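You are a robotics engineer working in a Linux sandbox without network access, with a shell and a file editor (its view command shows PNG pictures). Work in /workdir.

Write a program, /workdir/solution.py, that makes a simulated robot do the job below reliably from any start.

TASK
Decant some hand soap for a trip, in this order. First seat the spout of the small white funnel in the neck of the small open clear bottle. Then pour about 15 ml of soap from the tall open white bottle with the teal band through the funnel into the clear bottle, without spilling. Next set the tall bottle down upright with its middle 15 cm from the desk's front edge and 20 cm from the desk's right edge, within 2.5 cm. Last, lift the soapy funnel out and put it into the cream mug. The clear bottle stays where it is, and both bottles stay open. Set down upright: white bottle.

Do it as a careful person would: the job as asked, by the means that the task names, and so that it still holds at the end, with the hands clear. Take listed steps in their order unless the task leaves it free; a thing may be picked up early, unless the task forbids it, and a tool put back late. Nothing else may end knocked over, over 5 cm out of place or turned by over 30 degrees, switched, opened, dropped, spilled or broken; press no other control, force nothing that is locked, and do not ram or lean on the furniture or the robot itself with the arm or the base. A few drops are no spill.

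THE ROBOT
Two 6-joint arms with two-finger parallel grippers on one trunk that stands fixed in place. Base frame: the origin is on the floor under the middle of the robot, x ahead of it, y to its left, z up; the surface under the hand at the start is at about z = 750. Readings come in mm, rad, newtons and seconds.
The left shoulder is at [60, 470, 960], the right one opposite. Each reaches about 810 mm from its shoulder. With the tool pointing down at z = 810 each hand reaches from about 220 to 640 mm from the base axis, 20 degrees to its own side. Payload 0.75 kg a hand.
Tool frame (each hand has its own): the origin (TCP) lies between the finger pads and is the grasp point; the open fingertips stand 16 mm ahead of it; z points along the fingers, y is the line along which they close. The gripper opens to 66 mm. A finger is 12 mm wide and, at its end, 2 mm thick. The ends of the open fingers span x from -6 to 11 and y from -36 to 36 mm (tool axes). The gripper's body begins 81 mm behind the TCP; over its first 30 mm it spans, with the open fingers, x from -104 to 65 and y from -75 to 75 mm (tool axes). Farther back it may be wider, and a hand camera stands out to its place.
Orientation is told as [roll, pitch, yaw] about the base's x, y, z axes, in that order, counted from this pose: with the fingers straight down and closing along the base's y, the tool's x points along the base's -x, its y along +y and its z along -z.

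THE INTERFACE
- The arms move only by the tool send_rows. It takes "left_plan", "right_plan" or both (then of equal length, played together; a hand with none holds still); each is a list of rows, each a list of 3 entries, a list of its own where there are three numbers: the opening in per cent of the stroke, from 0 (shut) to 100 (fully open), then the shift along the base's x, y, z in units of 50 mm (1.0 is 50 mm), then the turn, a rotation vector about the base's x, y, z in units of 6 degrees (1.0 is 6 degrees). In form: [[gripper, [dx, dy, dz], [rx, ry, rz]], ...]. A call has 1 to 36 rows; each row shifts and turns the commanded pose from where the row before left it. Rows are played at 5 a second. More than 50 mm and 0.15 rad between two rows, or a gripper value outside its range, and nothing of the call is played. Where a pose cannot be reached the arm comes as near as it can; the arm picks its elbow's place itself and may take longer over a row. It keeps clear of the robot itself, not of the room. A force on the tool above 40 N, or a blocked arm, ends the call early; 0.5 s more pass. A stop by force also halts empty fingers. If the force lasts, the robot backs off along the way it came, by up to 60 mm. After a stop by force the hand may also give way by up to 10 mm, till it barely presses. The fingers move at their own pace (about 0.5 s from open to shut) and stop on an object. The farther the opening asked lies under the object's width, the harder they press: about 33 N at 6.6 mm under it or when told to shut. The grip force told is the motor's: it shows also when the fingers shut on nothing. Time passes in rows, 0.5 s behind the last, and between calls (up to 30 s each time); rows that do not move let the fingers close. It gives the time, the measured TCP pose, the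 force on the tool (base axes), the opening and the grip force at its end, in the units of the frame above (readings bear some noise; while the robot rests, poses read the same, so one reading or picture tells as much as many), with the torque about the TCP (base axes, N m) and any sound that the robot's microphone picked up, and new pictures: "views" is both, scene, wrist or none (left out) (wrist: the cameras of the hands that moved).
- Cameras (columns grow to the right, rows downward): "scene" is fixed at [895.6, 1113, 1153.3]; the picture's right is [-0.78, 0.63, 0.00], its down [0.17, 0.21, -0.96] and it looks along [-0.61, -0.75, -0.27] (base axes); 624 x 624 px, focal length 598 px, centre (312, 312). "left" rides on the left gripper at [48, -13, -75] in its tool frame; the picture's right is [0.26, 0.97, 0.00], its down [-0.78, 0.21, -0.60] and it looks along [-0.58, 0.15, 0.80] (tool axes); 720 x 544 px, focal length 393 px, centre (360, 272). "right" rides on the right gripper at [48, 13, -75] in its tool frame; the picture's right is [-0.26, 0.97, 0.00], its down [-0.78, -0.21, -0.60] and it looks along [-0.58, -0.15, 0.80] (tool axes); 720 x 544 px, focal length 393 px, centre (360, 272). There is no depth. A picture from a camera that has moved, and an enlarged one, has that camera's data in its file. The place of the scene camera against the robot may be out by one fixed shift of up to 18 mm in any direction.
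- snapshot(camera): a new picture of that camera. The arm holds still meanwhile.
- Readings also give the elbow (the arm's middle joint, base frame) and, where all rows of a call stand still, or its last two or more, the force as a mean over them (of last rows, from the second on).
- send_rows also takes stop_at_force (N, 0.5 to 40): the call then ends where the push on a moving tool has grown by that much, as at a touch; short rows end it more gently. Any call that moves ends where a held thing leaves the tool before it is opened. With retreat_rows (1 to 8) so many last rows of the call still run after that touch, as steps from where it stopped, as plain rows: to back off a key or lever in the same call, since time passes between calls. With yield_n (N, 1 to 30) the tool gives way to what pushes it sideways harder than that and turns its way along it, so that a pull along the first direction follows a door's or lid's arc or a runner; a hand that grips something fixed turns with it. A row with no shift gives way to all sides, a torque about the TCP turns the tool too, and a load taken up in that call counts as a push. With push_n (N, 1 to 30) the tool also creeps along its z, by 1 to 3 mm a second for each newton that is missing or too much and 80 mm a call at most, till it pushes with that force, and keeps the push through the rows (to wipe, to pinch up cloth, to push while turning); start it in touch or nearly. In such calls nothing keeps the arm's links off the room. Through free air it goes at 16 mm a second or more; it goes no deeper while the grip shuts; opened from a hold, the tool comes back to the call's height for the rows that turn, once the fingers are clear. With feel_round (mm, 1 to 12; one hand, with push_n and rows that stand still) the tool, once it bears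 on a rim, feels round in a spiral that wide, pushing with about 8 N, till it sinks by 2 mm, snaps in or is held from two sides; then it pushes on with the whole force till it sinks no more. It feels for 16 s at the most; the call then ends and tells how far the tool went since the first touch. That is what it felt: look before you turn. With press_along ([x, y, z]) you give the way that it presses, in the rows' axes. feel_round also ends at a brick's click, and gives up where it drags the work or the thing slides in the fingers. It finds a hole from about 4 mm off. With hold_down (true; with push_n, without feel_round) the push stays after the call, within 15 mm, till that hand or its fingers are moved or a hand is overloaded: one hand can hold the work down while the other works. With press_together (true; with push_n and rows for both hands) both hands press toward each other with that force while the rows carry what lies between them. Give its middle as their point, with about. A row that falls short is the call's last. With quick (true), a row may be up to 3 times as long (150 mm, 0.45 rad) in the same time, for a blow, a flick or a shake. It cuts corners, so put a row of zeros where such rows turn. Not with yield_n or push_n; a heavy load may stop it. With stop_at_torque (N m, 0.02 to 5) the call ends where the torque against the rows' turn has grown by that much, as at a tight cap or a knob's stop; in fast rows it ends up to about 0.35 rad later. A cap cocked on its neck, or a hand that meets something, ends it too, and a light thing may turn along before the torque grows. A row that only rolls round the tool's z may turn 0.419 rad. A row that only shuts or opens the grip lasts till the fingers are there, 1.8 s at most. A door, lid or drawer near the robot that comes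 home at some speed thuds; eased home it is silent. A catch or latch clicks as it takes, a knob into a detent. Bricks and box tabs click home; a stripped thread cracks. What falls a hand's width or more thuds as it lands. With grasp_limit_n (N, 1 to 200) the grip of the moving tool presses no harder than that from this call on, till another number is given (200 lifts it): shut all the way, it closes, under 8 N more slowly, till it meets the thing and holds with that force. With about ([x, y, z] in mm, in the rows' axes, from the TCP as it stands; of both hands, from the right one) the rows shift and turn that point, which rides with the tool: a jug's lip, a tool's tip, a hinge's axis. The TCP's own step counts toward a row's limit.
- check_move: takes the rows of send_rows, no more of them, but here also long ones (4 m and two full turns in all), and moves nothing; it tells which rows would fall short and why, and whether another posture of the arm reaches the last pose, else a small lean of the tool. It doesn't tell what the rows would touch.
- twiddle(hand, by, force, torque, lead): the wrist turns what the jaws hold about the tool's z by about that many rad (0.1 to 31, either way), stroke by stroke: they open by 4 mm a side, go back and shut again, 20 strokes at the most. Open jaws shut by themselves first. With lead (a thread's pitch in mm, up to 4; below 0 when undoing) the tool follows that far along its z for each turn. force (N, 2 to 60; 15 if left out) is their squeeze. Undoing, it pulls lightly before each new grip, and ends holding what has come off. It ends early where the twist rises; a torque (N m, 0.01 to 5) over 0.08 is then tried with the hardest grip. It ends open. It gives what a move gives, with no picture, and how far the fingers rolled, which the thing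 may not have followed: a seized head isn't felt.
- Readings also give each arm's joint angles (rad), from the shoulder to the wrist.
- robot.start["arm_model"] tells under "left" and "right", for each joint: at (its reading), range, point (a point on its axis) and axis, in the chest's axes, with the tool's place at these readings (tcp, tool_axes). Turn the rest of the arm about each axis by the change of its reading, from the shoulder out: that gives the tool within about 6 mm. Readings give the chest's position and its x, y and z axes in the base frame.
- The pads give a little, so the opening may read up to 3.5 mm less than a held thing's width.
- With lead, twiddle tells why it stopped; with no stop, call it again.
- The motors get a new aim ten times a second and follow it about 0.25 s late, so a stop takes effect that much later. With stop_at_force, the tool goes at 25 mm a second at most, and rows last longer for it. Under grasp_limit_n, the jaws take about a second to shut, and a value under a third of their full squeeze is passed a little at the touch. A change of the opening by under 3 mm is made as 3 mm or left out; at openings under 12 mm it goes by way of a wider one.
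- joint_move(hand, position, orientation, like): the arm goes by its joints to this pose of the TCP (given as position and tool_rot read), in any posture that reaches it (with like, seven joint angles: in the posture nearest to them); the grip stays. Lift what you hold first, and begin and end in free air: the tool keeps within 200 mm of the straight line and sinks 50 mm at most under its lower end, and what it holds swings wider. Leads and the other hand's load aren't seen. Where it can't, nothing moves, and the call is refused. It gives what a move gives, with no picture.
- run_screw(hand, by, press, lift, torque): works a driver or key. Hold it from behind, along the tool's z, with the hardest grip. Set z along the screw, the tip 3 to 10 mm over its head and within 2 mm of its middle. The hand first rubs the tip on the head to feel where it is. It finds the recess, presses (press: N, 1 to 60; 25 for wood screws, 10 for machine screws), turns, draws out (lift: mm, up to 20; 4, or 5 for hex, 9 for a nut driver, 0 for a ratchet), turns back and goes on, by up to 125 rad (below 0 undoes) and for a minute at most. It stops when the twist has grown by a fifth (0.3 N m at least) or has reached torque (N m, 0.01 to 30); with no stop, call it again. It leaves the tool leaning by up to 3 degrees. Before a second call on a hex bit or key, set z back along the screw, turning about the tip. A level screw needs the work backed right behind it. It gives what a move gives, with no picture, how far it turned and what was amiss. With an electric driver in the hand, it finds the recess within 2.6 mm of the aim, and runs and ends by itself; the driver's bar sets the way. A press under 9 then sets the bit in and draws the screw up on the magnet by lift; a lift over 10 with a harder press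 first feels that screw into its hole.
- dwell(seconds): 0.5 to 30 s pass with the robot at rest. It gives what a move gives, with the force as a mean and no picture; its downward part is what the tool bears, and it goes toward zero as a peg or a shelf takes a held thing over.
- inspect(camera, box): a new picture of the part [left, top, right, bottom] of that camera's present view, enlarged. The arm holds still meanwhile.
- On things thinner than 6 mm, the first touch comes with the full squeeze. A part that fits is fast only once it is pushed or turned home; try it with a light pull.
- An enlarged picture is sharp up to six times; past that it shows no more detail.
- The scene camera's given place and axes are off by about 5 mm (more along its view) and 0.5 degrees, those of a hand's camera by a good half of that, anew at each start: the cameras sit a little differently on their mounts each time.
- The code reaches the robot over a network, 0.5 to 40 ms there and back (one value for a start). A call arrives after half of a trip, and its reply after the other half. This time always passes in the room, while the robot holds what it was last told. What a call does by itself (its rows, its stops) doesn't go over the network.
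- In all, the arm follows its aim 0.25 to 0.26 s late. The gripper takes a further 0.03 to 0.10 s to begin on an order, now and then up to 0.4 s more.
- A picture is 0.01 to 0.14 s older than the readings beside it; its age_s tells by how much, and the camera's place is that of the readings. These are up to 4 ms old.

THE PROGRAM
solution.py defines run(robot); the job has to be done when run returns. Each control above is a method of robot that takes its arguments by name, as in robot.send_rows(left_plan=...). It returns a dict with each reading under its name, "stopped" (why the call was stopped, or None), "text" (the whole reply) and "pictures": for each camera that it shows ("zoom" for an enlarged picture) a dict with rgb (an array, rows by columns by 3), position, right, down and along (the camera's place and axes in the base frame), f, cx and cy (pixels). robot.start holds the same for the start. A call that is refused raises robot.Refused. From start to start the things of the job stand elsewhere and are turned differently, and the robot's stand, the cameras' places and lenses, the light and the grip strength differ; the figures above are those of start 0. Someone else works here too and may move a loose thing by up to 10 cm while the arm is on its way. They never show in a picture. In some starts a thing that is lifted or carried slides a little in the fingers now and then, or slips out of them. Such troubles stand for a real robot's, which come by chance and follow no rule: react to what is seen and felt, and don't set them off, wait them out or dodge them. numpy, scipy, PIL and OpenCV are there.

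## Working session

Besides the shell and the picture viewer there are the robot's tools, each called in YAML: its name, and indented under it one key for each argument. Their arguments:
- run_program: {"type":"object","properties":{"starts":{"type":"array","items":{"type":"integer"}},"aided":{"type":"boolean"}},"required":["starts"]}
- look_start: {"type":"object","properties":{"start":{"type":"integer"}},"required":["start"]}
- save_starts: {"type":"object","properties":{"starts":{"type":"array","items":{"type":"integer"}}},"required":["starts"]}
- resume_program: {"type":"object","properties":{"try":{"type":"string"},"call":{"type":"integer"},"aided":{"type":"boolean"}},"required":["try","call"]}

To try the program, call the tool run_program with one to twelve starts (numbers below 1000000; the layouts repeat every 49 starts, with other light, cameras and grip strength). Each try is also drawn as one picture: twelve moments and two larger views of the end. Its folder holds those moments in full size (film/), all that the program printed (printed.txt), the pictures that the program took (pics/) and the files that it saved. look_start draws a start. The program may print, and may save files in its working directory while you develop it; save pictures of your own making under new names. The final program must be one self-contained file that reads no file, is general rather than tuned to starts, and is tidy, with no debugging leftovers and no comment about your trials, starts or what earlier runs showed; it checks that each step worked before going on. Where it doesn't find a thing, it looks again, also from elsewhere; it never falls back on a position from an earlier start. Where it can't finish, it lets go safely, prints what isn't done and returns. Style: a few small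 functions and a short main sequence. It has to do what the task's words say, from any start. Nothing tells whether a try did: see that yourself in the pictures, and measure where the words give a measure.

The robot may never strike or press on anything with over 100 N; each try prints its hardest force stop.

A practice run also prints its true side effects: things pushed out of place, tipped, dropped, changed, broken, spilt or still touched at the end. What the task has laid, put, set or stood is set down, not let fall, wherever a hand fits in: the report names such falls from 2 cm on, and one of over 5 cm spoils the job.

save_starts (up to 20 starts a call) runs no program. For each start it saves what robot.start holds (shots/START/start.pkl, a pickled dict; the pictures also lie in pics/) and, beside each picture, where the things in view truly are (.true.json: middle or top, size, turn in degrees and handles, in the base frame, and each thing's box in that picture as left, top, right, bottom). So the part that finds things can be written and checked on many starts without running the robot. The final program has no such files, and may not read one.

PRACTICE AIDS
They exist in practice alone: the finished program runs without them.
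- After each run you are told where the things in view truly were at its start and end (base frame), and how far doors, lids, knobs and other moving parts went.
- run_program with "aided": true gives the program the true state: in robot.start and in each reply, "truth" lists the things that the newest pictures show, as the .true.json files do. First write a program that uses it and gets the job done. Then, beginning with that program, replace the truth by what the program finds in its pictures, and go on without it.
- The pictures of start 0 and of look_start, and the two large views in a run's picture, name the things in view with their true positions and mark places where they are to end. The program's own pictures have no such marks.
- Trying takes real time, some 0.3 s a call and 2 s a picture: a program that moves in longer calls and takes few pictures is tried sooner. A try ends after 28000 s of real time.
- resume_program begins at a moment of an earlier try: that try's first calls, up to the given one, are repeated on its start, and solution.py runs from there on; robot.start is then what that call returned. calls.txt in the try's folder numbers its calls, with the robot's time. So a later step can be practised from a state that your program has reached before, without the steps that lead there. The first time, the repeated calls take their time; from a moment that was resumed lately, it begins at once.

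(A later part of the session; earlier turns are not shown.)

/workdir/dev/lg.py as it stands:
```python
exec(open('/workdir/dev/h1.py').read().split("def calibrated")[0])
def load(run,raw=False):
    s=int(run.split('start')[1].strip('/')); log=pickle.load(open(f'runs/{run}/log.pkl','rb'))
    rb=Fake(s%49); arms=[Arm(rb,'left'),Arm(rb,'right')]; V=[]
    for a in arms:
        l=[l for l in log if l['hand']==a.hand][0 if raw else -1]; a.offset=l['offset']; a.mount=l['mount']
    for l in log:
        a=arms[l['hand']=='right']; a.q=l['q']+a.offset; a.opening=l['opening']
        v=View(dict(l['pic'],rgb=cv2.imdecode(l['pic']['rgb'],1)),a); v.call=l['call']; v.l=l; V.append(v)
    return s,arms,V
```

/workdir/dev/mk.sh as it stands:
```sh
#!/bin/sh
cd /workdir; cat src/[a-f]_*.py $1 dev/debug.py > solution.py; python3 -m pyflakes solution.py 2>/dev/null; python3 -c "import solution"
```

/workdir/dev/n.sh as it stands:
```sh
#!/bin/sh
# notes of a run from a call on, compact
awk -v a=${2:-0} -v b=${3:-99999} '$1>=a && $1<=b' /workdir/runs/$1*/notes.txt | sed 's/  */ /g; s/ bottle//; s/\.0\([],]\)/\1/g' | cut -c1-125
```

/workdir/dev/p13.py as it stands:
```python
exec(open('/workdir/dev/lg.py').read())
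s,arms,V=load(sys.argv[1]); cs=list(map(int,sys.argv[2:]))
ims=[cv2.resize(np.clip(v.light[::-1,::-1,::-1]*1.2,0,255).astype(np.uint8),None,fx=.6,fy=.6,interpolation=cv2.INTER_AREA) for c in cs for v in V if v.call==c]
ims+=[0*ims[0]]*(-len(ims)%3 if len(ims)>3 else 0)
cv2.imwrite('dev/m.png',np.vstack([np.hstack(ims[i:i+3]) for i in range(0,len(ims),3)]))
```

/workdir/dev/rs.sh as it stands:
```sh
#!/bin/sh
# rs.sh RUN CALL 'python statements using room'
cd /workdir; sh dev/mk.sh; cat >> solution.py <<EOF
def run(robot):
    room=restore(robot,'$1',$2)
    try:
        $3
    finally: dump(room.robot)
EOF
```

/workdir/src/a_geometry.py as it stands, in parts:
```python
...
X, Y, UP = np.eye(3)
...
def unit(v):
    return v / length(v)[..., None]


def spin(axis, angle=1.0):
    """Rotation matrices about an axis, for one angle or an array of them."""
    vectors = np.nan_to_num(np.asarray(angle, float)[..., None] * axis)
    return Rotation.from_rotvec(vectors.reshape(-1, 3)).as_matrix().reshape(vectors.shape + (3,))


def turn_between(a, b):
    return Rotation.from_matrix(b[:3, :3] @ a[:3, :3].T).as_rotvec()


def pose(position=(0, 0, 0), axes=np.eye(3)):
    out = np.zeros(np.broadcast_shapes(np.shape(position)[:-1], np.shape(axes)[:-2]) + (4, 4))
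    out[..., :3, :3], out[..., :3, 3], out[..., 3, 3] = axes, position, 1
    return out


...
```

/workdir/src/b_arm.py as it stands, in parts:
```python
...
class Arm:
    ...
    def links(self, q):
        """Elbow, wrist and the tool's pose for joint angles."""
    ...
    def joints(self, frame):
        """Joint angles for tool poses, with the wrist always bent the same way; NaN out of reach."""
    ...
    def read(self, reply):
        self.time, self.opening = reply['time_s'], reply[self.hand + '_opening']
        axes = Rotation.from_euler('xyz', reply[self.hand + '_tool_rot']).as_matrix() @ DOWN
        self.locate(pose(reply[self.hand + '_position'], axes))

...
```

```bash
cd /workdir; sh dev/n.sh 032_start3 193 | grep -v -E 'true funnel|see right funnel' | head -70; echo; sh dev/n.sh 032_start12 | grep -E 'miss|neck|TROU|DONE|grip|true clear' | head -170 | cut -c1-60 | paste - - - 
```

```text
193 true tall [504, -110, 900] 78
194 lip [ 0.8 -3.4 42.3] [0.3 0.1 1.9] 0.59
195 true tall [503, -111, 899] 80
196 dip 90 0.00 0.00
197 true tall [503, -111, 901] 81
198 lip [-0.3 -5.2 35. ] [-0.5 -0.7 -3. ] 0.64
199 true tall [504, -110, 904] 81
200 dip 92 0.00 0.00
201 true tall [504, -110, 907] 83
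202 lip [ 0.9 -4.2 39.4] [ 0.2 -0.1 0.3] 0.65
203 true tall [502, -109, 909] 83
204 dip 94 0.00 0.00
205 true tall [503, -109, 910] 84
206 lip [ 0.1 -3.4 40.9] [-0.1 0.2 0.7] 0.65
207 true tall [503, -110, 909] 86
208 dip 96 3.40 3.40
209 true tall [504, -109, 909] 85
210 lip [ 0.4 -3.6 39.1] [-0.1 -0.1 1.1] 0.62
211 true tall [503, -110, 912] 85
212 dip 96.35 0.00 3.40
213 true tall [504, -109, 912] 86
214 lip [-1.3 -3.7 41.9] [-1.8 -0. 0.9] 0.63
215 true tall [505, -108, 911] 88
216 dip 98.15 12.36 15.76
217 true tall [509, -95, 893] 5
217 DONE pour
218 true tall [509, -96, 893] 5
219 true tall [334, -141, 885] 5
220 see right tall [ 339.1 -148.5 803.6] ax[-0.5 -1.3] 0.02
220 TROUBLE set_down the tall is not where it was
221 true tall [333, -142, 885] 5
223 true tall [422, -82, 864] 4
224 see right tall [428.7 -90.1 785.1] ax[-1.4 0.7] 0.08
224 TROUBLE set_down the tall is not where it was
225 true tall [422, -82, 864] 5
226 true tall [422, -81, 864] 5
227 true tall [425, -79, 877] 5
228 see right tall [431.2 -85.1 797.4] ax[-0.7 -1.5] 0.05
228 TROUBLE set_down the tall is not where it was
229 true tall [425, -79, 878] 5
230 true tall [426, -78, 878] 5
231 true tall [425, -79, 876] 5
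232 see right tall [431.9 -85.7 796. ] ax[-0.7 -1.1] 0.05
232 TROUBLE set_down the tall is not where it was
233 true tall [425, -79, 875] 5
234 true tall [425, -80, 874] 5
235 true tall [425, -80, 872] 4
236 see right tall [429.8 -88.4 792.1] ax[-0.5 0.4] 0.03
236 TROUBLE set_down the tall is not where it was

 1 true clear [522, -127, 789] 0	 30 funnel grip left 0.00 65.00 25.00	 61 neck [ 517.6 -127.6 750.4] ax[-0.1 0.2] 0.47 [-4. 1. 1.1
 61 miss [-4.3 -3.5 19.6] 0	 63 miss [-1.2 -2.1 19.5] 0.00	 65 miss [ 0.2 -1.3 15.1] 0
 67 miss [ 1.4 -0.4 11.3] 0	 69 TROUBLE seat_funnel the funnel is not where it was	110 neck [ 519. -127.2 749.6] ax[-0.2 0.1] 0.45 [-2.7 1.1 0.
110 miss [ 0.5 -4.5 25.2] 0	112 miss [-0.4 -0.2 14.4] 0	114 miss [ 0.4 0.3 10.5] 0
116 miss [0.9 0.2 7.1] 0	118 miss [-0.2 1.1 1.7] 0	119 true clear [522, -128, 789] 1
120 miss [-0.7 -0.3 0.5] 0.37	121 true clear [522, -128, 790] 2	122 miss [-0.1 -1. 0.6] 1.95
123 true clear [523, -128, 789] 1	124 miss [ 1.3 -0.1 0.3] 3.16	125 true clear [522, -127, 789] 0
135 neck [ 517.8 -127.8 750.4] ax[-0.2 -0.6] 0.44 [-4.3 0.8 	135 miss [-1.4 1.5 18.1] 0	137 miss [-0.1 -2.3 21.5] 0.00
139 miss [-0.6 -0.2 13.3] 0	141 miss [0. 0.5 7.4] 0	143 miss [0.5 0.5 7.1] 0.00
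145 miss [-0.1 1. 1.8] 0	146 true clear [522, -128, 789] 0	147 miss [ 0.2 0.8 -0.6] 0
149 miss [ 0.7 -1.6 0.3] 2.39	151 miss [ 0.7 -1.4 -0.9] 2.77	152 true clear [522, -127, 789] 0
162 neck [ 518.3 -127.4 750.1] ax[-0.1 -0.8] 0.44 [-3.7 1.2 	162 miss [-1.9 0.7 19.9] 0	164 miss [-0.4 -1.2 18.5] 0.00
166 miss [-0.3 -0.2 13.1] 0	168 miss [0.4 0.1 8.7] 0	170 miss [0.2 0.9 3.4] 0
172 miss [0.2 0.9 1.7] 0	174 miss [0.4 0.9 1.2] 0.98	176 miss [ 1.1 -1.7 1.6] 2.89
188 neck [ 518.9 -127.3 750.9] ax[-0.5 -0.7] 0.44 [-3. 1.3 1	188 miss [-0.7 -0. 26. ] 0	190 miss [-0. 0.9 18.2] 0
192 miss [ 1.1 -0.5 15.4] 0.00	194 miss [ 0.6 -0.5 11.9] 0.00	196 miss [-0.8 0.8 2. ] 0
198 miss [-0.5 0. 2.5] 0.51	200 miss [-0.5 -0.9 2.7] 2.13	201 true clear [522, -127, 789] 1
202 miss [ 0. 1.4 -2.2] 0	204 miss [ 0.1 1.4 -2.3] 1.43	205 true clear [522, -128, 789] 0
206 miss [ 0.5 -1.1 -2.7] 2.55	207 true clear [522, -127, 789] 0	207 TROUBLE seat_funnel the spout does not go into the neck
248 neck [ 515.2 -129.3 753. ] ax[-0.4 0.3] 0.45 [-6.8 0.1 3	248 miss [ 7.2 -2.3 18.2] 0	250 miss [ 8.2 2.2 10.8] 0
252 miss [-3.3 -1.9 9.7] 0.00	254 miss [-1.9 -0.5 5.1] 0	256 miss [-1. -0. 3.3] 0
258 miss [-0.4 0.7 2.2] 0	260 miss [1.8 0.3 3.6] 1.37	262 miss [1.1 0.2 2.7] 0.56
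264 miss [0.8 0.2 2.3] 0.15	266 miss [-2.5 -0.6 0.2] 0	268 miss [-0.9 0.5 -0.3] 0.99
270 miss [ 0.4 -0.9 -0.7] 2.12	271 true clear [523, -128, 789] 1	272 miss [ 1.4 -1.3 -0.8] 3.47
273 true clear [522, -127, 789] 0	283 neck [ 519.1 -128.2 750.8] ax[-0.2 0.2] 0.44 [-2.4 -2.4 	283 miss [ 6.5 -3.4 23.3] 0
285 miss [ 2.1 -0.2 17.8] 0	287 miss [-0. -0.3 14.3] 0.00	289 miss [-4.2 -0.7 9. ] 0
291 miss [-1.9 -0.6 5.5] 0	293 miss [0.5 0.9 4.9] 0	295 miss [-0.2 1.9 1.2] 0
297 miss [ 1. -0.6 1.4] 1.76	299 miss [1.2 0.1 0.6] 2.47	300 true clear [522, -128, 789] 0
301 miss [ 0.3 -0.6 0.9] 4.20	312 neck [ 519.2 -128.2 750.7] ax[-0.5 0.4] 0.46 [-2.6 0.8 1	312 miss [ 5.4 -4.5 20.7] 0
314 miss [ 0.4 -1.6 15.2] 0	316 miss [ 1.8 -0.8 15.1] 0.00	318 miss [-2.1 1. 7.1] 0
320 miss [-1.4 0.1 4.5] 0	322 miss [-1.7 0.3 1.9] 0	324 miss [ 1.3 -0.7 3.4] 2.97
335 neck [ 519.9 -127.8 750.8] ax[-0.1 -0.8] 0.46 [-2.1 0.8 	335 miss [ 5.7 -3.4 24. ] 0	337 miss [ 1.5 -1.1 18. ] 0
339 miss [ 0.2 -0.3 15.2] 0.00	341 miss [-3.2 -0.1 7.8] 0	343 miss [-2.1 0.9 2.4] 0
345 miss [-1.4 0.1 2.9] 0.56	347 miss [ 1.4 -1. 5.7] 3.39	348 TROUBLE seat_funnel the spout does not go into the neck
389 neck [ 520. -127.2 749.2] ax[-0.6 -0.3] 0.46 [-1.9 1.8 -	389 miss [ 5.9 -0.2 25.4] 0	391 TROUBLE seat_funnel the funnel is not where it was
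432 neck [ 515.8 -128.8 751.9] ax[0.1 0.1] 0.42 [-6.1 1.1 1.	432 miss [ 6.1 -2.1 21.1] 0	434 miss [ 6. 0.5 14.6] 0
436 miss [-2.6 -1. 9.4] 0	438 miss [-2.2 -0.5 7.7] 0.00	440 miss [-2.2 0.4 2.6] 0
442 miss [-0.7 0. 1.9] 0	444 miss [ 0.1 -0.1 1.9] 1.43	446 miss [ 0.1 -0.5 0.9] 1.98
447 true clear [522, -128, 789] 1	448 miss [ 0.6 -0.9 0.9] 3.42	449 true clear [522, -128, 789] 0
459 neck [ 519.2 -127.7 750.3] ax[-0.3 -0.5] 0.44 [-2.5 1.2 	459 miss [ 3.7 -1.2 22.9] 0	461 miss [ 2.2 -0.6 20.1] 0.00
463 miss [-0.2 -0. 17.3] 0.00	465 miss [-0.5 1.1 9.9] 0	467 miss [-4.2 -1.5 4.2] 0
469 miss [-3.5 0.3 3.9] 0	471 miss [-0.3 -0.1 2.3] 0	472 true clear [523, -128, 789] 1
473 miss [ 1.2 -0.2 2.2] 1.37	474 true clear [522, -128, 789] 0	475 miss [ 2.1 -0.1 2.6] 1.78
477 miss [ 1.9 -0.3 1.8] 0.96	478 true clear [521, -128, 789] 1	479 miss [ 1.4 -0.9 1.8] 2.45
480 true clear [522, -128, 789] 1	481 miss [ 2.2 -0.6 1.5] 3.63	482 true clear [522, -128, 789] 0
493 neck [ 519.1 -128. 751.6] ax[-0.3 -0.1] 0.44 [-2.3 1. 2.	493 miss [ 7.7 -2.3 22.8] 0	495 miss [ 3.1 0.5 16.6] 0
497 miss [ 0. -0.3 13.2] 0.00	499 miss [-0.5 0.1 8. ] 0	501 miss [-0.8 -0.4 5.2] 0
503 miss [-4.3 -0.5 3.3] 0	505 miss [-3.1 -0.5 4.5] 1.19	507 miss [-0.5 0.8 3.5] 0.00
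509 miss [ 1. -0.8 5.1] 1.52	511 miss [0. 0.8 3.2] 0	513 miss [0.3 1.4 2.5] 0
515 miss [0.5 0.2 2.9] 0.40	517 miss [-0.5 -0.3 2.6] 1.60	518 true clear [522, -128, 789] 1
519 miss [2.4 0.2 1.1] 1.58	520 true clear [521, -128, 789] 1	521 miss [ 2.2 -1.6 0.2] 2.24
523 miss [ 2.8 -1.8 -0.2] 3.30	524 true clear [521, -128, 789] 0	534 neck [ 518.2 -128.1 751.4] ax[-0.4 -0.5] 0.42 [-3.2 1.1 
534 miss [ 8.4 -3.5 24.2] 0	536 miss [ 2. 0.8 12.7] 0	538 miss [-0.2 0.1 12.1] 0.00
540 miss [0. 0.1 8.6] 0.00	542 miss [ 0.3 -0.1 5.2] 0	544 miss [-0.7 -0.2 2.2] 0
546 miss [ 0.2 -0.3 -1. ] 0	548 miss [ 0. -0.2 -3.3] 0	549 true clear [522, -128, 789] 0
550 miss [ 0.7 -0.8 -4.6] 0.20	551 true clear [521, -128, 789] 0	552 miss [ 0.7 0.2 -6.2] 0.02
553 true clear [521, -128, 789] 1	554 miss [ -0.9 0.8 -13.7] 0	
```

```bash
cd /workdir; cat > dev/p17.py <<'E'
exec(open('/workdir/dev/lg.py').read())
s,arms,V=load(sys.argv[1]); cs=list(map(int,sys.argv[2:]))
ims=[np.clip(v.light[::-1,::-1,::-1]*1.7,0,255).astype(np.uint8)[:,220:500] for c in cs for v in V if v.call==c]
cv2.imwrite('dev/m.png',np.hstack(ims))
E
python3 dev/p17.py 032_start3 152 204 208 212 216; cp dev/m.png dev/m2.png; python3 dev/p13.py 032_start3 96 129 145 220 224 214
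```

```text
(no output)
```

View /workdir/dev/m2.png

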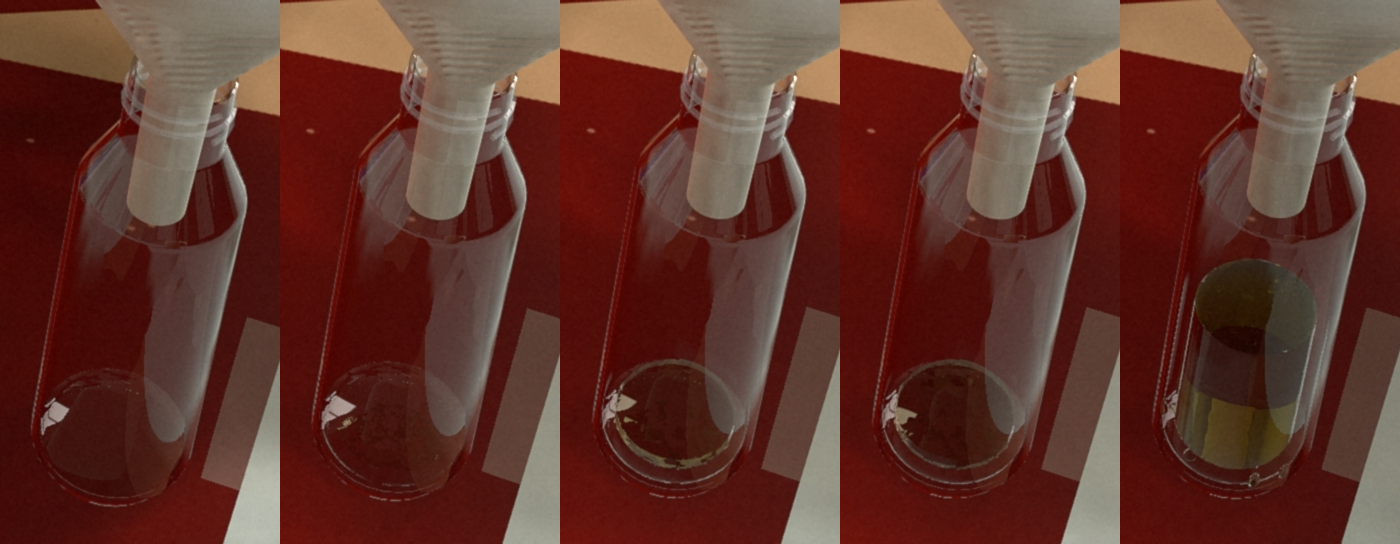

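View /workdir/dev/m.png

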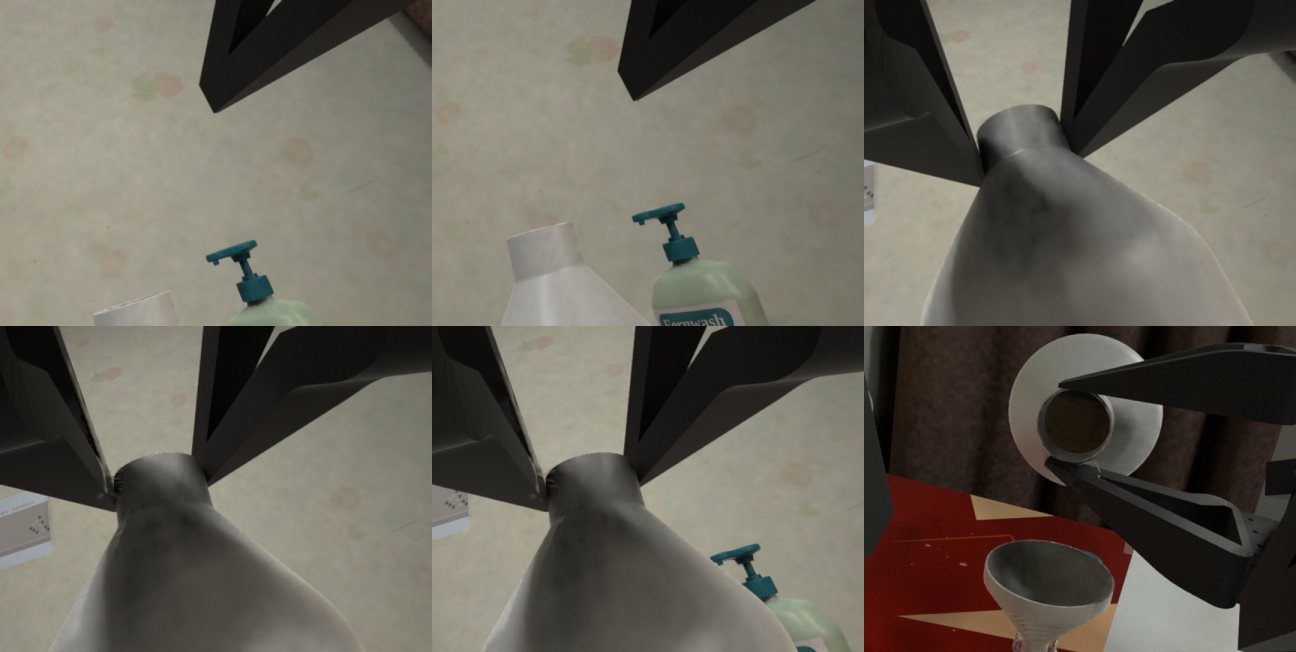

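```bash
cd /workdir; grep -l -E '1\.84|13\.15|13\.2' dev/*.py | head; grep -n -E '1\.84|13\.15|13\.2| ml' dev/[e-t]*.py | cut -c1-200 | head -20; ls -t dev/*.py | tr '\n' ' '; cat runs/02[0-4]*/printed.txt | head -60
```

```text
dev/p17.py dev/debug.py dev/j1.py dev/pl.py dev/p16.py dev/p15.py dev/p14.py dev/p13.py dev/q3.py dev/p12.py dev/p11.py dev/p10.py dev/p9.py dev/q2.py dev/sim2.py dev/ed.py dev/q1.py dev/sim.py dev/p8.py dev/p7.py dev/p6.py dev/p5.py dev/p4.py dev/p3.py dev/p2.py dev/p1.py dev/e14.py dev/k1.py dev/lg.py dev/e13.py dev/h3.py dev/h1.py dev/h2.py dev/g3.py dev/g2.py dev/g1.py dev/e12.py dev/f2.py dev/f1.py dev/fake.py dev/b_arm_twobend.py dev/e11.py dev/t10.py dev/e10.py dev/e9.py dev/t9.py dev/e8.py dev/e7.py dev/e6.py dev/t7.py dev/t8.py dev/e5.py dev/e3.py dev/motion.py dev/plot.py dev/e4.py dev/t6.py dev/vision.py dev/t5.py dev/e2.py dev/t3.py dev/t4.py dev/kin.py dev/e1.py dev/core0.py dev/t2.py dev/t1.py dev/geo.py dev/mont.py dev/table.py 93.8
95.9
98.0
26.7
{'name': 'travel spray bottle', 'centre': [431.0, 80.0, 919.0], 'size': [29.0, 29.0, 78.0], 'yaw': 140.0, 'tilt': 47, 'foot_top_z': [877.0, 960.0]}
 left t 121.0 p [443.4  90.9 917.7] z [ 0.28 -0.81 -0.51] q [ 0.58  0.38  1.9   1.67  0.56 -3.05] f [-5.5  4.9  2.3] tq [0.02, 0.0, -0.07] op 26.7 18.6
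[ 0.6   0.53  2.17  2.52  1.39 -5.86]
[ 0.6   0.53  2.17  2.52  1.39 -6.21]
(np.float64(-0.8308837506082029), np.float64(2.2719519652568505), np.float64(0.9557697814197411), np.float64(0.6000000000000032))
 left t 130.1 p [ 451.4   61.7 1023.6] z [ 0.29 -0.96 -0.01] q [0.58 0.38 1.88 2.22 0.93 0.64] f [-9.8  6.1  3.1] tq [0.42, 0.02, 0.22] op 26.7 17.9
{'name': 'travel spray bottle', 'centre': [454.0, 50.0, 1007.0], 'size': [29.0, 29.0, 78.0], 'yaw': 35.0, 'tilt': 152, 'foot_top_z': [964.0, 1050.0]}
{'name': 'travel spray bottle', 'centre': [456.0, 54.0, 984.0], 'size': [29.0, 29.0, 78.0], 'yaw': 34.0, 'tilt': 150, 'foot_top_z': [942.0, 1027.0]} {'name': 'small funnel', 'centre': [440.0, 82.0, 779.0], 'size': [52.0, 49.0, 58.0], 'yaw': 178.0, 'tilt': 180, 'foot_top_z': [750.0, 808.0]}
{'name': 'travel spray bottle', 'centre': [454.0, 53.0, 985.0], 'size': [29.0, 29.0, 78.0], 'yaw': 35.0, 'tilt': 150, 'foot_top_z': [943.0, 1028.0]} {'name': 'small funnel', 'centre': [440.0, 82.0, 779.0], 'size': [52.0, 49.0, 58.0], 'yaw': 178.0, 'tilt': 180, 'foot_top_z': [750.0, 808.0]}
{'name': 'travel spray bottle', 'centre': [451.0, 50.0, 990.0], 'size': [29.0, 29.0, 78.0], 'yaw': 34.0, 'tilt': 151, 'foot_top_z': [948.0, 1033.0]} {'name': 'small funnel', 'centre': [440.0, 82.0, 779.0], 'size': [52.0, 49.0, 58.0], 'yaw': 178.0, 'tilt': 180, 'foot_top_z': [750.0, 808.0]}
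[ 0.89  0.21  1.38 -0.    1.56  0.89] [0.89, 0.215, 0.0, 1.379, 0.0, 1.56, 0.89] [-0.  0.  0.]
Traceback (most recent call last):
  File "solution.py", line 217, in run
    L.move(pose([500,30,1020],tool(-45,20)),within=2)
    ~~~~~~^^^^^^^^^^^^^^^^^^^^^^^^^^^^^^^^^^^^^^^^^^^
  File "solution.py", line 191, in move
    self.trace(between(self.pose, goal, int(span / step) + 1))
    ~~~~~~~~~~^^^^^^^^^^^^^^^^^^^^^^^^^^^^^^^^^^^^^^^^^^^^^^^^
  File "solution.py", line 185, in trace
    raise Trouble(f'the {self.hand} arm cannot follow its path')
<run_path>.Trouble: the left arm cannot follow its path
[ 0.89  0.21  1.38 -0.    1.56  0.89] [0.89, 0.215, 0.0, 1.379, 0.0, 1.56, 0.89] [-0.  0.  0.]
690 [0.79 0.72 1.11 0.   0.4  0.  ] 0.18062725459371123
    [-0.41  0.71  2.3 ] [-4.6, 5.2, 2.9]
    [-0.7  0.4 -0.5] [1.0, -0.7, 4.8]
    [-0.31  0.01 -1.2 ] [-15.4, 15.5, -0.3]
    [ 0.7 -0.2 -4.6] [-1.5, 1.0, -8.4]
710 [0.79 0.81 0.95 0.   0.47 0.  ] 0.23178772530860747
    [ 0.25 -0.25  1.2 ] [3.0, -3.7, 6.6]
    [ 0.36 -1.16  0.6 ] [17.2, -18.4, 0.3]
    [-0.05  0.25  0.6 ] [2.3, -3.3, 6.8]
    [ 0.85 -0.05 -5.8 ] [2.5, -2.4, -7.3]
725 [ 0.79  0.88  0.81  0.    0.54 -0.  ] 0.0866417746882604
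    [-0.56  0.86  1.1 ] [-1.7, 1.0, 4.2]
    [1.05 0.15 1.7 ] [19.6, -19.6, 0.8]
    [ 0.84  0.86 -1.6 ] [-15.0, 16.7, -0.2]
    [ 0.95  0.15 -7.  ] [-1.4, 0.6, -8.8]
735 [0.79 0.95 0.69 0.   0.6  0.  ] -0.032592347590738924
    [-0.33  0.93 -3.4 ] [-21.5, 22.2, -2.2]
    [ 0.68 -0.78 -3.9 ] [23.1, -22.6, 0.1]
    [-0.43  0.03 -0.9 ] [-13.4, 12.5, -1.5]
    [0.38 0.02 0.3 ] [6.0, -6.8, -7.2]
742 [0.79 1.   0.58 0.   0.65 0.  ] -0.1368416349207182
    [-0.88  0.18 -0.1 ] [-13.9, 14.7, 1.4]
    [-0.07  0.17 -4.9 ] [25.9, -26.1, -1.2]
    [-0.28  0.38 -0.4 ] [-2.3, 1.5, 2.1]
    [2.43 0.87 1.5 ] [-2.9, 2.7, -7.3]
```

```bash
cd /workdir; cat > dev/p18.py <<'E'
exec(open('/workdir/dev/lg.py').read())
import re
np.set_printoptions(formatter={'float':lambda v:f'{v:5.1f}'})
run=sys.argv[1]; a,b=map(int,sys.argv[2:4])
s,arms,V=load(run); P=pickle.load(open(f'runs/{run}/plays.pkl','rb'))
N=open(f'runs/{run}/notes.txt').read().split('\n'); held=[v.l['held'] for v in V if v.l['holds']=='funnel' and v.call<a][-1]
for l in N:
    m=re.match(r'\s*(\d+) see (\w+) funnel \[(.*?)\] ax\[(.*?)\] (.*)',l)
    if m and a<=int(m[1])<=b:
        c=int(m[1]); v=[v for v in V if v.call==c][0]; H=arms[m[2]=='left']
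        p=[p for p in P if p['hand']==H.hand and p['call']<c][-1]
        enc=(H.links(p['q'])[2]@held)[:3,3]; enc2=(H.links(p['j'])[2]@held)[:3,3]
        tip=np.array(m[3].split(),float); d=unit(tip-v.eye); r=unit(np.cross(d,UP)); u=np.cross(r,d)
        print(c,'enc',enc,'j',enc2-enc,'vis-enc lat/up/depth',np.array([r,u,d])@(tip-enc),'ax',m[4],m[5],'a-j',1e3*(p['aim']-p['j'])[:5])
E
python3 dev/p18.py 032_start12 100 210
```

```text
106 enc [520.0 -130.8 850.2] j [ -0.5  -0.6   0.3] vis-enc lat/up/depth [  1.6   1.1  -3.0] ax 2.  1.8 0.51 a-j [  4.9  12.7 -54.3  -0.3  32.8]
110 enc [520.0 -130.8 850.2] j [ -0.5  -0.6   0.3] vis-enc lat/up/depth [  0.7   2.1  -1.9] ax 2.7 1.8 0.27 a-j [  4.9  12.7 -54.3  -0.3  32.8]
112 enc [520.5 -127.2 841.1] j [  0.0  -0.0  -0.2] vis-enc lat/up/depth [ -0.5   0.0  -2.3] ax  4.  -0.7 0.30 a-j [  5.4  24.2 -47.3   5.3  33.8]
114 enc [520.9 -126.6 837.5] j [  0.3  -0.2   0.6] vis-enc lat/up/depth [ -0.2  -0.1  -1.9] ax  4.2 -0.7 0.27 a-j [  4.6  29.0 -47.3   3.4  26.5]
116 enc [521.6 -126.8 833.8] j [ -0.0  -0.2   0.6] vis-enc lat/up/depth [ -0.3  -0.1  -2.1] ax  4.  -0.2 0.26 a-j [  7.4  33.1 -52.3  13.9  30.2]
118 enc [520.9 -125.8 828.2] j [ -0.1   0.0  -0.1] vis-enc lat/up/depth [ -0.4  -0.1  -2.5] ax  6.3 -0.  0.26 a-j [  9.7  32.1 -63.3  27.2  38.8]
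120 enc [520.1 -127.3 827.2] j [  0.3   0.5  -0.5] vis-enc lat/up/depth [ -0.5   0.0  -2.1] ax 6.2 0.2 0.26 a-j [  9.8  34.5 -63.3  16.8  37.0]
122 enc [521.2 -128.1 827.4] j [ -0.8  -0.4   0.3] vis-enc lat/up/depth [ -0.6  -0.3  -2.6] ax 6.  0.7 0.27 a-j [  6.5  38.8 -63.3  17.2  41.0]
124 enc [522.3 -127.3 827.1] j [  0.1   0.3  -0.7] vis-enc lat/up/depth [ -0.7  -0.2  -2.3] ax 5.3 0.6 0.26 a-j [  7.5  40.0 -65.3  34.1  45.5]
131 enc [520.1 -126.4 843.7] j [  0.2   0.3   0.6] vis-enc lat/up/depth [  0.2   0.9  -1.9] ax  4.  -0.4 0.49 a-j [  9.9  -2.4 -56.9  11.2  33.3]
135 enc [520.1 -126.4 843.7] j [  0.2   0.3   0.6] vis-enc lat/up/depth [ -0.7   0.9  -4.6] ax  4.8 -0.5 0.31 a-j [  9.9  -2.4 -56.9  11.2  33.3]
137 enc [519.8 -130.8 849.1] j [ -0.2   0.0  -0.2] vis-enc lat/up/depth [ -0.7  -0.2  -2.2] ax 3.5 1.3 0.27 a-j [  5.1  35.7 -63.9  15.6  39.3]
139 enc [519.1 -128.4 840.7] j [ -0.3  -0.2   0.1] vis-enc lat/up/depth [ -0.5  -0.0  -2.3] ax 3.9 0.4 0.28 a-j [  4.5  34.1 -64.9  14.0  40.6]
141 enc [520.0 -127.9 834.7] j [ -0.7  -0.4   0.2] vis-enc lat/up/depth [ -0.8  -0.0  -2.4] ax 4.1 0.  0.25 a-j [  3.7  34.1 -64.9  14.3  36.4]
143 enc [520.6 -128.0 834.5] j [  0.3   0.6  -0.3] vis-enc lat/up/depth [ -0.9  -0.1  -2.5] ax 4.1 0.3 0.24 a-j [  6.8  36.5 -64.9  13.9  33.2]
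145 enc [520.0 -127.4 829.2] j [  0.4   0.2  -0.0] vis-enc lat/up/depth [ -0.8  -0.2  -2.5] ax 6.5 0.3 0.26 a-j [ 10.0  33.1 -64.9   9.1  34.1]
147 enc [520.4 -127.7 826.6] j [ -0.7  -0.6  -0.0] vis-enc lat/up/depth [ -0.8  -0.1  -2.7] ax  6.2 -0.1 0.26 a-j [  8.2  31.3 -59.9   0.3  28.7]
149 enc [521.1 -130.1 827.8] j [ -0.7  -0.3  -0.2] vis-enc lat/up/depth [ -0.9  -0.5  -2.6] ax 5.6 1.3 0.27 a-j [  8.8  34.2 -59.9  11.8  34.9]
151 enc [520.7 -129.9 826.8] j [ -0.5  -0.1  -0.1] vis-enc lat/up/depth [ -0.7  -0.4  -2.3] ax 5.5 1.2 0.26 a-j [  9.5  36.1 -61.9  21.3  44.3]
158 enc [518.9 -127.4 845.2] j [ -0.4  -0.2  -0.2] vis-enc lat/up/depth [  0.8   1.1  -2.0] ax 3.7 0.2 0.49 a-j [  7.0  -5.0 -47.5   7.4  32.4]
162 enc [518.9 -127.4 845.2] j [ -0.4  -0.2  -0.2] vis-enc lat/up/depth [ -0.8   1.4  -3.5] ax 4.9 0.2 0.31 a-j [  7.0  -5.0 -47.5   7.4  32.4]
164 enc [520.3 -129.1 845.9] j [  0.4   0.4   0.6] vis-enc lat/up/depth [ -0.7  -0.4  -2.6] ax 3.5 1.1 0.30 a-j [  5.2  27.7 -51.5  15.0  31.5]
166 enc [520.1 -128.1 840.4] j [ -0.1  -0.1   0.5] vis-enc lat/up/depth [ -0.4  -0.2  -2.3] ax 4.  0.3 0.28 a-j [  4.5  29.5 -52.5   6.5  32.6]
168 enc [521.1 -127.9 836.1] j [  0.3   0.7   0.1] vis-enc lat/up/depth [ -0.8  -0.5  -2.4] ax 3.5 0.4 0.25 a-j [  6.2  32.2 -54.5   9.4  32.8]
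170 enc [520.8 -127.0 830.5] j [  0.7   0.6  -0.2] vis-enc lat/up/depth [ -0.6  -0.2  -2.5] ax 5.9 0.7 0.26 a-j [  9.0  29.2 -54.5  11.4  31.7]
172 enc [520.7 -126.9 829.1] j [ -0.5  -0.2  -0.2] vis-enc lat/up/depth [ -0.4  -0.5  -2.5] ax 5.9 0.6 0.26 a-j [  8.6  27.9 -54.5   6.9  29.4]
174 enc [521.1 -127.0 828.2] j [ -0.3  -0.3  -0.0] vis-enc lat/up/depth [ -0.7  -0.1  -2.6] ax 5.6 0.6 0.26 a-j [  9.2  29.9 -52.5   1.3  26.3]
176 enc [521.5 -129.9 829.2] j [ -0.0  -0.1   0.3] vis-enc lat/up/depth [ -0.8  -0.5  -2.0] ax 4.7 1.5 0.28 a-j [ 10.1  32.8 -52.5  17.2  34.0]
184 enc [519.0 -127.8 850.7] j [ -0.6  -0.6  -0.2] vis-enc lat/up/depth [  1.4   1.7  -2.8] ax 3.5 0.9 0.49 a-j [  5.4  -2.1 -42.5  -6.4  31.1]
188 enc [519.0 -127.8 850.7] j [ -0.6  -0.6  -0.2] vis-enc lat/up/depth [ -0.2   3.2  -3.1] ax 5.3 1.1 0.27 a-j [  5.4  -2.1 -42.5  -6.4  31.1]
190 enc [520.4 -127.0 845.4] j [  0.2  -0.0   1.2] vis-enc lat/up/depth [ -0.5   0.6  -2.5] ax 4.1 0.2 0.24 a-j [  5.1  20.9 -40.5  -5.8  24.1]
192 enc [521.1 -128.4 842.9] j [  0.2   0.2  -0.5] vis-enc lat/up/depth [ -0.5   0.5  -1.9] ax 3.8 1.2 0.21 a-j [  6.7  22.6 -40.5   0.9  25.6]
194 enc [520.6 -128.5 839.3] j [ -0.4  -0.2   0.2] vis-enc lat/up/depth [ -0.4   0.5  -1.9] ax 2.9 1.1 0.23 a-j [  8.3  28.1 -44.5   7.2  32.8]
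196 enc [519.9 -126.8 829.0] j [ -0.2  -0.1  -0.1] vis-enc lat/up/depth [ -0.3   0.4  -2.9] ax  2.3 -0.  0.23 a-j [  9.3  23.0 -46.5   6.8  33.3]
198 enc [520.3 -127.8 829.5] j [ -0.2  -0.0   0.3] vis-enc lat/up/depth [ -0.5   0.4  -2.9] ax 2.1 0.6 0.24 a-j [  5.9  24.3 -46.5   9.0  27.8]
200 enc [520.2 -128.5 829.6] j [ -0.4  -0.3  -0.7] vis-enc lat/up/depth [ -0.2   0.5  -2.9] ax 1.8 0.7 0.23 a-j [  4.6  26.9 -46.5   2.5  30.3]
202 enc [520.7 -126.3 824.6] j [ -0.2   0.1  -0.3] vis-enc lat/up/depth [ -0.3   0.6  -2.9] ax 1.8 0.2 0.24 a-j [  6.6  26.9 -61.5  27.1  41.5]
204 enc [520.7 -126.3 824.4] j [  0.1   0.1   0.2] vis-enc lat/up/depth [ -0.4   0.8  -2.9] ax 1.8 0.3 0.25 a-j [  8.3  32.5 -61.5  13.7  32.3]
206 enc [521.2 -128.8 824.1] j [ -0.1  -0.1  -0.1] vis-enc lat/up/depth [ -0.5   0.5  -2.9] ax 1.1 1.6 0.26 a-j [ 10.6  34.1 -63.5  29.4  40.4]
```

```bash
cd /workdir; cat > dev/pl.py <<'E'
import pickle,sys,glob,numpy as np
np.set_printoptions(precision=1,suppress=True,linewidth=200,formatter={'float':lambda v:f'{v:4.0f}'})
P=pickle.load(open(glob.glob(f'/workdir/runs/{sys.argv[1]}*/plays.pkl')[0],'rb')); hand=sys.argv[2]; a,b=map(int,sys.argv[3:5])
P=[p for p in P if p['hand']==hand]; first=1
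for o,p in zip(P,P[1:]):
    if a<=p['call']<=b:
        if first: print('q',1e3*p['j']); first=0
        print(p['call'],'daim',1e3*(p['aim']-o['aim']),'dj',1e3*(p['j']-o['j']),'a-j',1e3*(p['aim']-p['j']),np.array(p['force']))
E
python3 dev/pl.py 032_start12 left 100 125;python3 dev/pl.py 032_start12 left 178 206; python3 dev/pl.py 032_start3 left 54 88
```

```text
q [1047  982  837 -935  442 1109]
100 daim [ 690 1578 -1240 -921 -1180 1342] dj [ 726 1517 -1131 -950 -1229 1391] a-j [   8   37  -72    5   24   -6] [ -10   20    4]
101 daim [ -38   41  -74  -36   28   26] dj [ -34   45  -75  -54   14   44] a-j [   3   34  -71   23   38  -23] [  -9   14    4]
102 daim [   2  -21    6    1   -2   -1] dj [   0    0  -11   24    4  -27] a-j [   5   13  -54   -0   33    3] [ -10   19    1]
111 daim [  -2   26    0   19   16  -18] dj [  -2   14   -7   13   15  -14] a-j [   5   24  -47    5   34   -2] [  -8   15    4]
113 daim [  -1   10    0  -15   -7   17] dj [   0    5    0  -13    0   14] a-j [   5   29  -47    3   27    1] [  -3    3    5]
115 daim [   3    9    0  -13   -3   16] dj [   0    5    5  -24   -7   28] a-j [   7   33  -52   14   30  -12] [   2   -5    5]
117 daim [   2    3    0   -4    4    5] dj [   0    4   11  -17   -5   20] a-j [  10   32  -63   27   39  -27] [   2   -2    4]
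119 daim [   0    5    0  -14   -9   16] dj [   0    3    0   -4   -7    3] a-j [  10   35  -63   17   37  -14] [  -3    6    5]
121 daim [  -3    4    0   -7   -3    7] dj [   0    0    0   -7   -7    9] a-j [   6   39  -63   17   41  -16] [   2   -5    5]
123 daim [  -1    3    0    1    5    0] dj [  -2    2    2  -16    0   14] a-j [   7   40  -65   34   46  -30] [  -4    7    7]
125 daim [   0  -76  -23   87   28  -98] dj [   0  -17  -21   98   32 -101] a-j [   7  -19  -67   23   42  -27] [   5   -7  -10]
q [1013 1030  762 -973  467 1135]
178 daim [  -2  -10   34  -19   -5   19] dj [   0   -4   25  -21   -3   17] a-j [   6  -29  -33    2   29    1] [   9  -18   -9]
179 daim [  -2   -7   -9    5    5    1] dj [   0  -10    1    8    0   -2] a-j [   4  -26  -42   -1   34    4] [   9  -19   -8]
180 daim [   2   21    2   -1   -2   -1] dj [   0   -3    2    4    1   -5] a-j [   5   -2  -42   -6   31    8] [  -0    0   -3]
189 daim [  -2   31    0  -15   -7   17] dj [  -2    8   -2  -16    0   14] a-j [   5   21  -40   -6   24   11] [  -4    6    4]
191 daim [   2   11    0  -19   -7   22] dj [   0    9    0  -26   -8   33] a-j [   7   23  -40    1   26   -1] [   1   -3    4]
193 daim [   4    9    0   -8    5   10] dj [   2    3    4  -14   -2   16] a-j [   8   28  -44    7   33   -7] [   1    1    5]
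195 daim [   1    9    0   -9    1   11] dj [   0   14    2   -9    0   10] a-j [   9   23  -46    7   33   -5] [  -6   13    5]
197 daim [  -3    1    0   -8   -8    8] dj [   0    0    0  -10   -3   14] a-j [   6   24  -46    9   28  -12] [  -3    4    5]
199 daim [  -1    5    0   -9   -4    9] dj [   0    2    0   -2   -6    0] a-j [   5   27  -46    2   30   -2] [   0   -4    5]
201 daim [  -0    0    0   -1    6    0] dj [  -2    0   15  -26   -5   25] a-j [   7   27  -61   27   41  -27] [   3   -8    3]
203 daim [   2    6    0  -17   -9   19] dj [   0    0    0   -4    0    3] a-j [   8   32  -61   14   32  -11] [  -6   10    6]
205 daim [   2    6    0  -17   -6   19] dj [   0    4    2  -33  -14   39] a-j [  11   34  -63   29   40  -31] [   4   -5    5]
q [ 777  877  679  260 1129 -484]
54 daim [-242   84 -343  777 -196 -2186] dj [-252   60 -383  808 -159 -2206] a-j [   6   -4    7  -15  -24    4] [ -19   19   -2]
55 daim [   8  -52  106  -27  -91    5] dj [   4  -11  102  -12  -92   -7] a-j [  10  -45   11  -30  -22   16] [   4   -4   -5]
56 daim [  -1   21   -6    1    2   -1] dj [   1   -2   -2   -7    0    2] a-j [   7  -22    7  -22  -21   13] [  -2    1   -4]
65 daim [   5   29    0   -3    5    3] dj [   6   11    0   -5    3    5] a-j [   6   -4    7  -19  -19   12] [   7   -6    5]
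67 daim [   1   10    0    1  -10   -3] dj [   1    3    0    0  -10    0] a-j [   6    3    7  -18  -18    9] [  -2    3    4]
69 daim [  -3    7    0    2   -0   -3] dj [   0    7    2    2   -2   -3] a-j [   3    4    5  -18  -16    9] [   4   -4    6]
71 daim [  -1    4    0    1   -1   -2] dj [  -1    2    3    1   -3   -2] a-j [   3    6    2  -18  -15   10] [   4   -3    6]
73 daim [  -0    4    0    1   -3   -1] dj [  -2    7    0    2   -2   -2] a-j [   4    3    2  -20  -15   10] [ -12   11    1]
75 daim [   4    5    0    0   -7   -0] dj [   0    4    0    0    0    0] a-j [   8    3    2  -20  -22   10] [  -9   10    3]
77 daim [   2    5    0    0   -6    1] dj [   2    8    0    0   -4    0] a-j [   8    0    2  -19  -24   11] [ -16   19    0]
79 daim [  -3    9    0    2  -12   -4] dj [   0   11   -5    0   -3    0] a-j [   5   -2    7  -17  -33    7] [ -20   20    1]
81 daim [  -1    9    0    1   -8   -3] dj [   0    7    0    2  -11   -5] a-j [   4   -0    7  -18  -30    9] [ -12   11    2]
83 daim [  -0    8    0    1   -3   -2] dj [   0    2    5    3  -17   -5] a-j [   4    6    2  -20  -16   12] [   4   -4    6]
85 daim [  -0    5    0   -0    8   -1] dj [   0    5    2    2    2   -2] a-j [   3    6   -0  -23  -10   13] [  -8    7    4]
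87 daim [   0    0    0    0    0    0] dj [   0    0    2    0    0    0] a-j [   3    6   -2  -23  -10   13] [   4   -5    0]
88 daim [   0    0    0    0    0    0] dj [   0    0    0    0    0    0] a-j [   3    6   -2  -23  -10   13] [   5   -3    0]
```

```bash
cd /workdir; cat > dev/p19.py <<'E'
exec(open('/workdir/dev/lg.py').read())
np.set_printoptions(formatter={'float':lambda v:f'{v:4.0f}'})
run=sys.argv[1]; a,b=map(int,sys.argv[2:4])
s,arms,V=load(run); P=[p for p in pickle.load(open(f'runs/{run}/plays.pkl','rb')) if p['hand']=='left']; A=arms[0]
for o,p in zip(P,P[1:]):
    if a<=p['call']<=b and p['n']==1:
        F0,F1=A.links(o['aim']-A.offset)[2],A.links(p['aim']-A.offset)[2]
        G=pose(F1[:3,3],F0[:3,:3]); t=turn_between(F0,F1)
        print(p['call'],'turn',np.round(np.degrees(t)/6,3).tolist(),'daim',1e3*(p['aim']-o['aim'])[1:5],'noturn',1e3*(A.joints(G)-A.joints(F0))[1:5],'dj',1e3*(p['j']-o['j'])[1:5])
E
python3 dev/p19.py 032_start12 108 206; sed -n 201,202p runs/032_start12/calls.txt | cut -c1-400
```

```text
111 turn [0.333, 0.228, 0.086] daim [  26    0   19   16] noturn [   7   61 -106  -42] dj [  14   -7   13   15]
113 turn [-0.008, -0.007, 0.0] daim [  10    0  -15   -7] noturn [  10   -1  -12   -6] dj [   5    0  -13    0]
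115 turn [0.011, 0.004, -0.008] daim [   9    0  -13   -3] noturn [   9    1  -17   -4] dj [   5    5  -24   -7]
117 turn [0.029, 0.013, 0.018] daim [   3    0   -4    4] noturn [   1    6  -12   -3] dj [   4   11  -17   -5]
119 turn [-0.046, -0.031, -0.027] daim [   5    0  -14   -9] noturn [   9  -11    1    2] dj [   3    0   -4   -7]
121 turn [-0.0, -0.003, 0.027] daim [   4    0   -7   -3] noturn [   3    3   -5   -6] dj [   0    0   -7   -7]
123 turn [0.046, 0.03, 0.046] daim [   3    0    1    5] noturn [  -1   12  -15   -8] dj [   2    2  -16    0]
127 turn [0.132, 0.083, 0.023] daim [  21   -6    1    1] noturn [  14   18  -44  -21] dj [   0    9  -13    0]
136 turn [0.109, 0.06, -0.007] daim [  33    0  -27  -15] noturn [  29   16  -63  -29] dj [  -5    7  -31  -21]
138 turn [0.091, 0.074, 0.062] daim [   7    0    3    7] noturn [  -0   22  -31  -15] dj [   9    1    5    6]
140 turn [-0.004, -0.018, -0.012] daim [  10    0  -17   -8] noturn [  11   -3  -11   -5] dj [  10    0  -17   -4]
142 turn [-0.01, -0.01, -0.008] daim [   4    0   -9   -3] noturn [   5   -3   -5   -1] dj [   2    0   -9    0]
144 turn [0.0, -0.002, -0.018] daim [   4    0   -7   -1] noturn [   4   -2   -7    1] dj [   7    0   -2   -2]
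146 turn [-0.027, -0.022, -0.008] daim [   5    0  -14   -5] noturn [   7   -5   -3   -1] dj [   7   -5   -5    0]
148 turn [-0.016, -0.013, -0.004] daim [   5    0  -12   -4] noturn [   6   -3   -5   -1] dj [   2    0  -23  -10]
150 turn [0.086, 0.057, 0.047] daim [   2    0   10    9] noturn [  -4   18  -22   -8] dj [   0    2    0    0]
153 turn [0.018, -0.003, -0.021] daim [ -22   48  -30  -19] noturn [ -22   48  -33  -18] dj [ -19   31  -16  -10]
154 turn [0.131, 0.083, -0.001] daim [  21   -6    1    2] noturn [  15   15  -46  -17] dj [   0    5   -7   -4]
163 turn [0.122, 0.07, -0.003] daim [  33    0  -23  -14] noturn [  28   18  -66  -30] dj [   0    4  -31  -13]
165 turn [0.04, 0.025, 0.024] daim [   9    0   -7   -1] noturn [   6    9  -21  -10] dj [   7    1    1   -2]
167 turn [0.014, 0.006, 0.013] daim [  10    0  -14   -4] noturn [   9    3  -18   -7] dj [   7    2  -17   -4]
169 turn [0.011, 0.005, -0.01] daim [   6    0   -9   -1] noturn [   6    1  -13   -1] dj [   9    0  -11    0]
171 turn [-0.021, -0.016, -0.018] daim [   1    0   -6   -2] noturn [   3   -5    2    3] dj [   2    0   -1    0]
173 turn [-0.019, -0.016, -0.005] daim [   5    0  -13   -4] noturn [   6   -4   -4   -1] dj [   3   -2   -7   -1]
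175 turn [-0.016, -0.013, -0.004] daim [   5    0  -12   -3] noturn [   6   -3   -5   -1] dj [   2    0  -28  -11]
178 turn [0.12, 0.055, 0.032] daim [ -10   34  -19   -5] noturn [ -17   54  -54  -25] dj [  -4   25  -21   -3]
179 turn [-0.127, -0.031, 0.067] daim [  -7   -9    5    5] noturn [  -5  -19   37   12] dj [ -10    1    8    0]
180 turn [0.188, 0.102, -0.031] daim [  21    2   -1   -2] noturn [  15   26  -64  -22] dj [  -3    2    4    1]
189 turn [0.165, 0.103, 0.015] daim [  31    0  -15   -7] noturn [  23   26  -75  -31] dj [   8   -2  -16    0]
191 turn [-0.009, -0.01, -0.01] daim [  11    0  -19   -7] noturn [  12   -3  -15   -4] dj [   9    0  -26   -8]
193 turn [0.065, 0.036, 0.033] daim [   9    0   -8    5] noturn [   4   13  -29   -8] dj [   3    4  -14   -2]
195 turn [0.039, 0.023, 0.025] daim [   9    0   -9    1] noturn [   6    8  -23   -8] dj [  14    2   -9    0]
197 turn [-0.053, -0.031, -0.016] daim [   1    0   -8   -8] noturn [   4  -10   10    1] dj [   0    0  -10   -3]
199 turn [-0.007, -0.007, 0.006] daim [   5    0   -9   -4] noturn [   5   -1   -5   -3] dj [   2    0   -2   -6]
201 turn [0.038, -0.001, 0.047] daim [   0    0   -1    6] noturn [  -4    9   -7   -4] dj [   0   15  -26   -5]
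203 turn [-0.053, -0.035, -0.046] daim [   6    0  -17   -9] noturn [  10  -13    2    4] dj [   0    0   -4    0]
205 turn [-0.036, -0.029, -0.027] daim [   6    0  -17   -6] noturn [   8   -9   -2    2] dj [   4    2  -33  -14]
201 306.9 s send_rows
202 306.9 s inspect
```

```bash
cd /workdir; cat > dev/p20.py <<'E'
exec(open('/workdir/dev/lg.py').read())
run='032_start12'
s,arms,V=load(run); P=[p for p in pickle.load(open(f'runs/{run}/plays.pkl','rb')) if p['hand']=='left']; A=arms[0]
S=[(o,p) for o,p in zip(P,P[1:]) if p['n']==1 and p['rest']==1 and p['call']>60 and abs(p['aim']-o['aim']).max()<.04]
y=np.array([(p['j']-o['j']-p['aim']+o['aim'])[3] for o,p in S])*1e3; print(len(S),y.std())
def pred(qs,qt):
    out=[]
    for o,p in S:
        F0,F1=A.links(o['aim']-A.offset)[2],A.links(p['aim']-A.offset)[2]
        sh=(F1[:3,3]-F0[:3,3]); t=turn_between(F0,F1)
        if qs: sh=np.round(sh/qs)*qs
        if qt: t=np.round(t/qt)*qt
        out.append((A.joints(pose(F0[:3,3]+sh,spin(t)@F0[:3,:3]))-A.joints(F1))[3]*1e3)
    return np.array(out)
for qs in (0,.05,.1,.25,.5,1,2.5):
    print(qs,[round(float(np.corrcoef(pred(qs,qt)+1e-9*np.random.randn(len(S)),y)[0,1]),2) for qt in np.radians([0,.006,.06,.1,.3,.6])])
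# autocorrelation and regression on this and the previous step
idx=[i for i in range(1,len(S)) if S[i][0] is S[i-1][1]]
print('auto',np.corrcoef(y[idx],y[np.array(idx)-1])[0,1])
D=np.array([p['aim']-o['aim'] for o,p in S])*1e3
Xm=np.c_[D[idx][:,[0,1,3,4]],D[np.array(idx)-1][:,[0,1,3,4]],y[np.array(idx)-1],np.ones(len(idx))]
c=np.linalg.lstsq(Xm,y[idx],rcond=None)[0]; print(np.round(c,2).tolist(),(y[idx]-Xm@c).std(),y[idx].std())
E
python3 dev/p20.py
```

```text
109 12.134795951799317
0 [-0.13, 0.03, -0.17, -0.04, -0.01, 0.01]
0.05 [0.01, 0.02, -0.17, -0.03, -0.01, 0.01]
0.1 [0.02, 0.03, -0.15, -0.03, -0.01, 0.01]
0.25 [0.06, 0.06, -0.13, -0.02, -0.0, 0.01]
0.5 [0.09, 0.09, -0.03, 0.02, 0.01, 0.02]
1 [-0.07, -0.07, -0.12, -0.08, -0.04, -0.01]
2.5 [0.18, 0.18, 0.15, 0.16, 0.13, 0.1]
auto -0.3032098956285053
[-0.59, -0.29, -0.24, -0.35, 0.86, 0.06, 0.04, -0.09, -0.41, -2.79] 10.81781203948567 12.066113376773693
```

```bash
cd /workdir; sh dev/rs.sh 032_start12 110 'a=room.left; a.move(raised(a.pose,25),6); a.settle()
        for k,n,d in ((0,4,0),(4,12,1.5),(4,12,-1.5),(0,6,1.5),(0,6,-1.5),(1,8,-2),(2,8,3),(5,6,5)):
            for i in range(n): a.play([a.aim+np.eye(6)[k]*d/1000])'
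```

```text
(no output)
```

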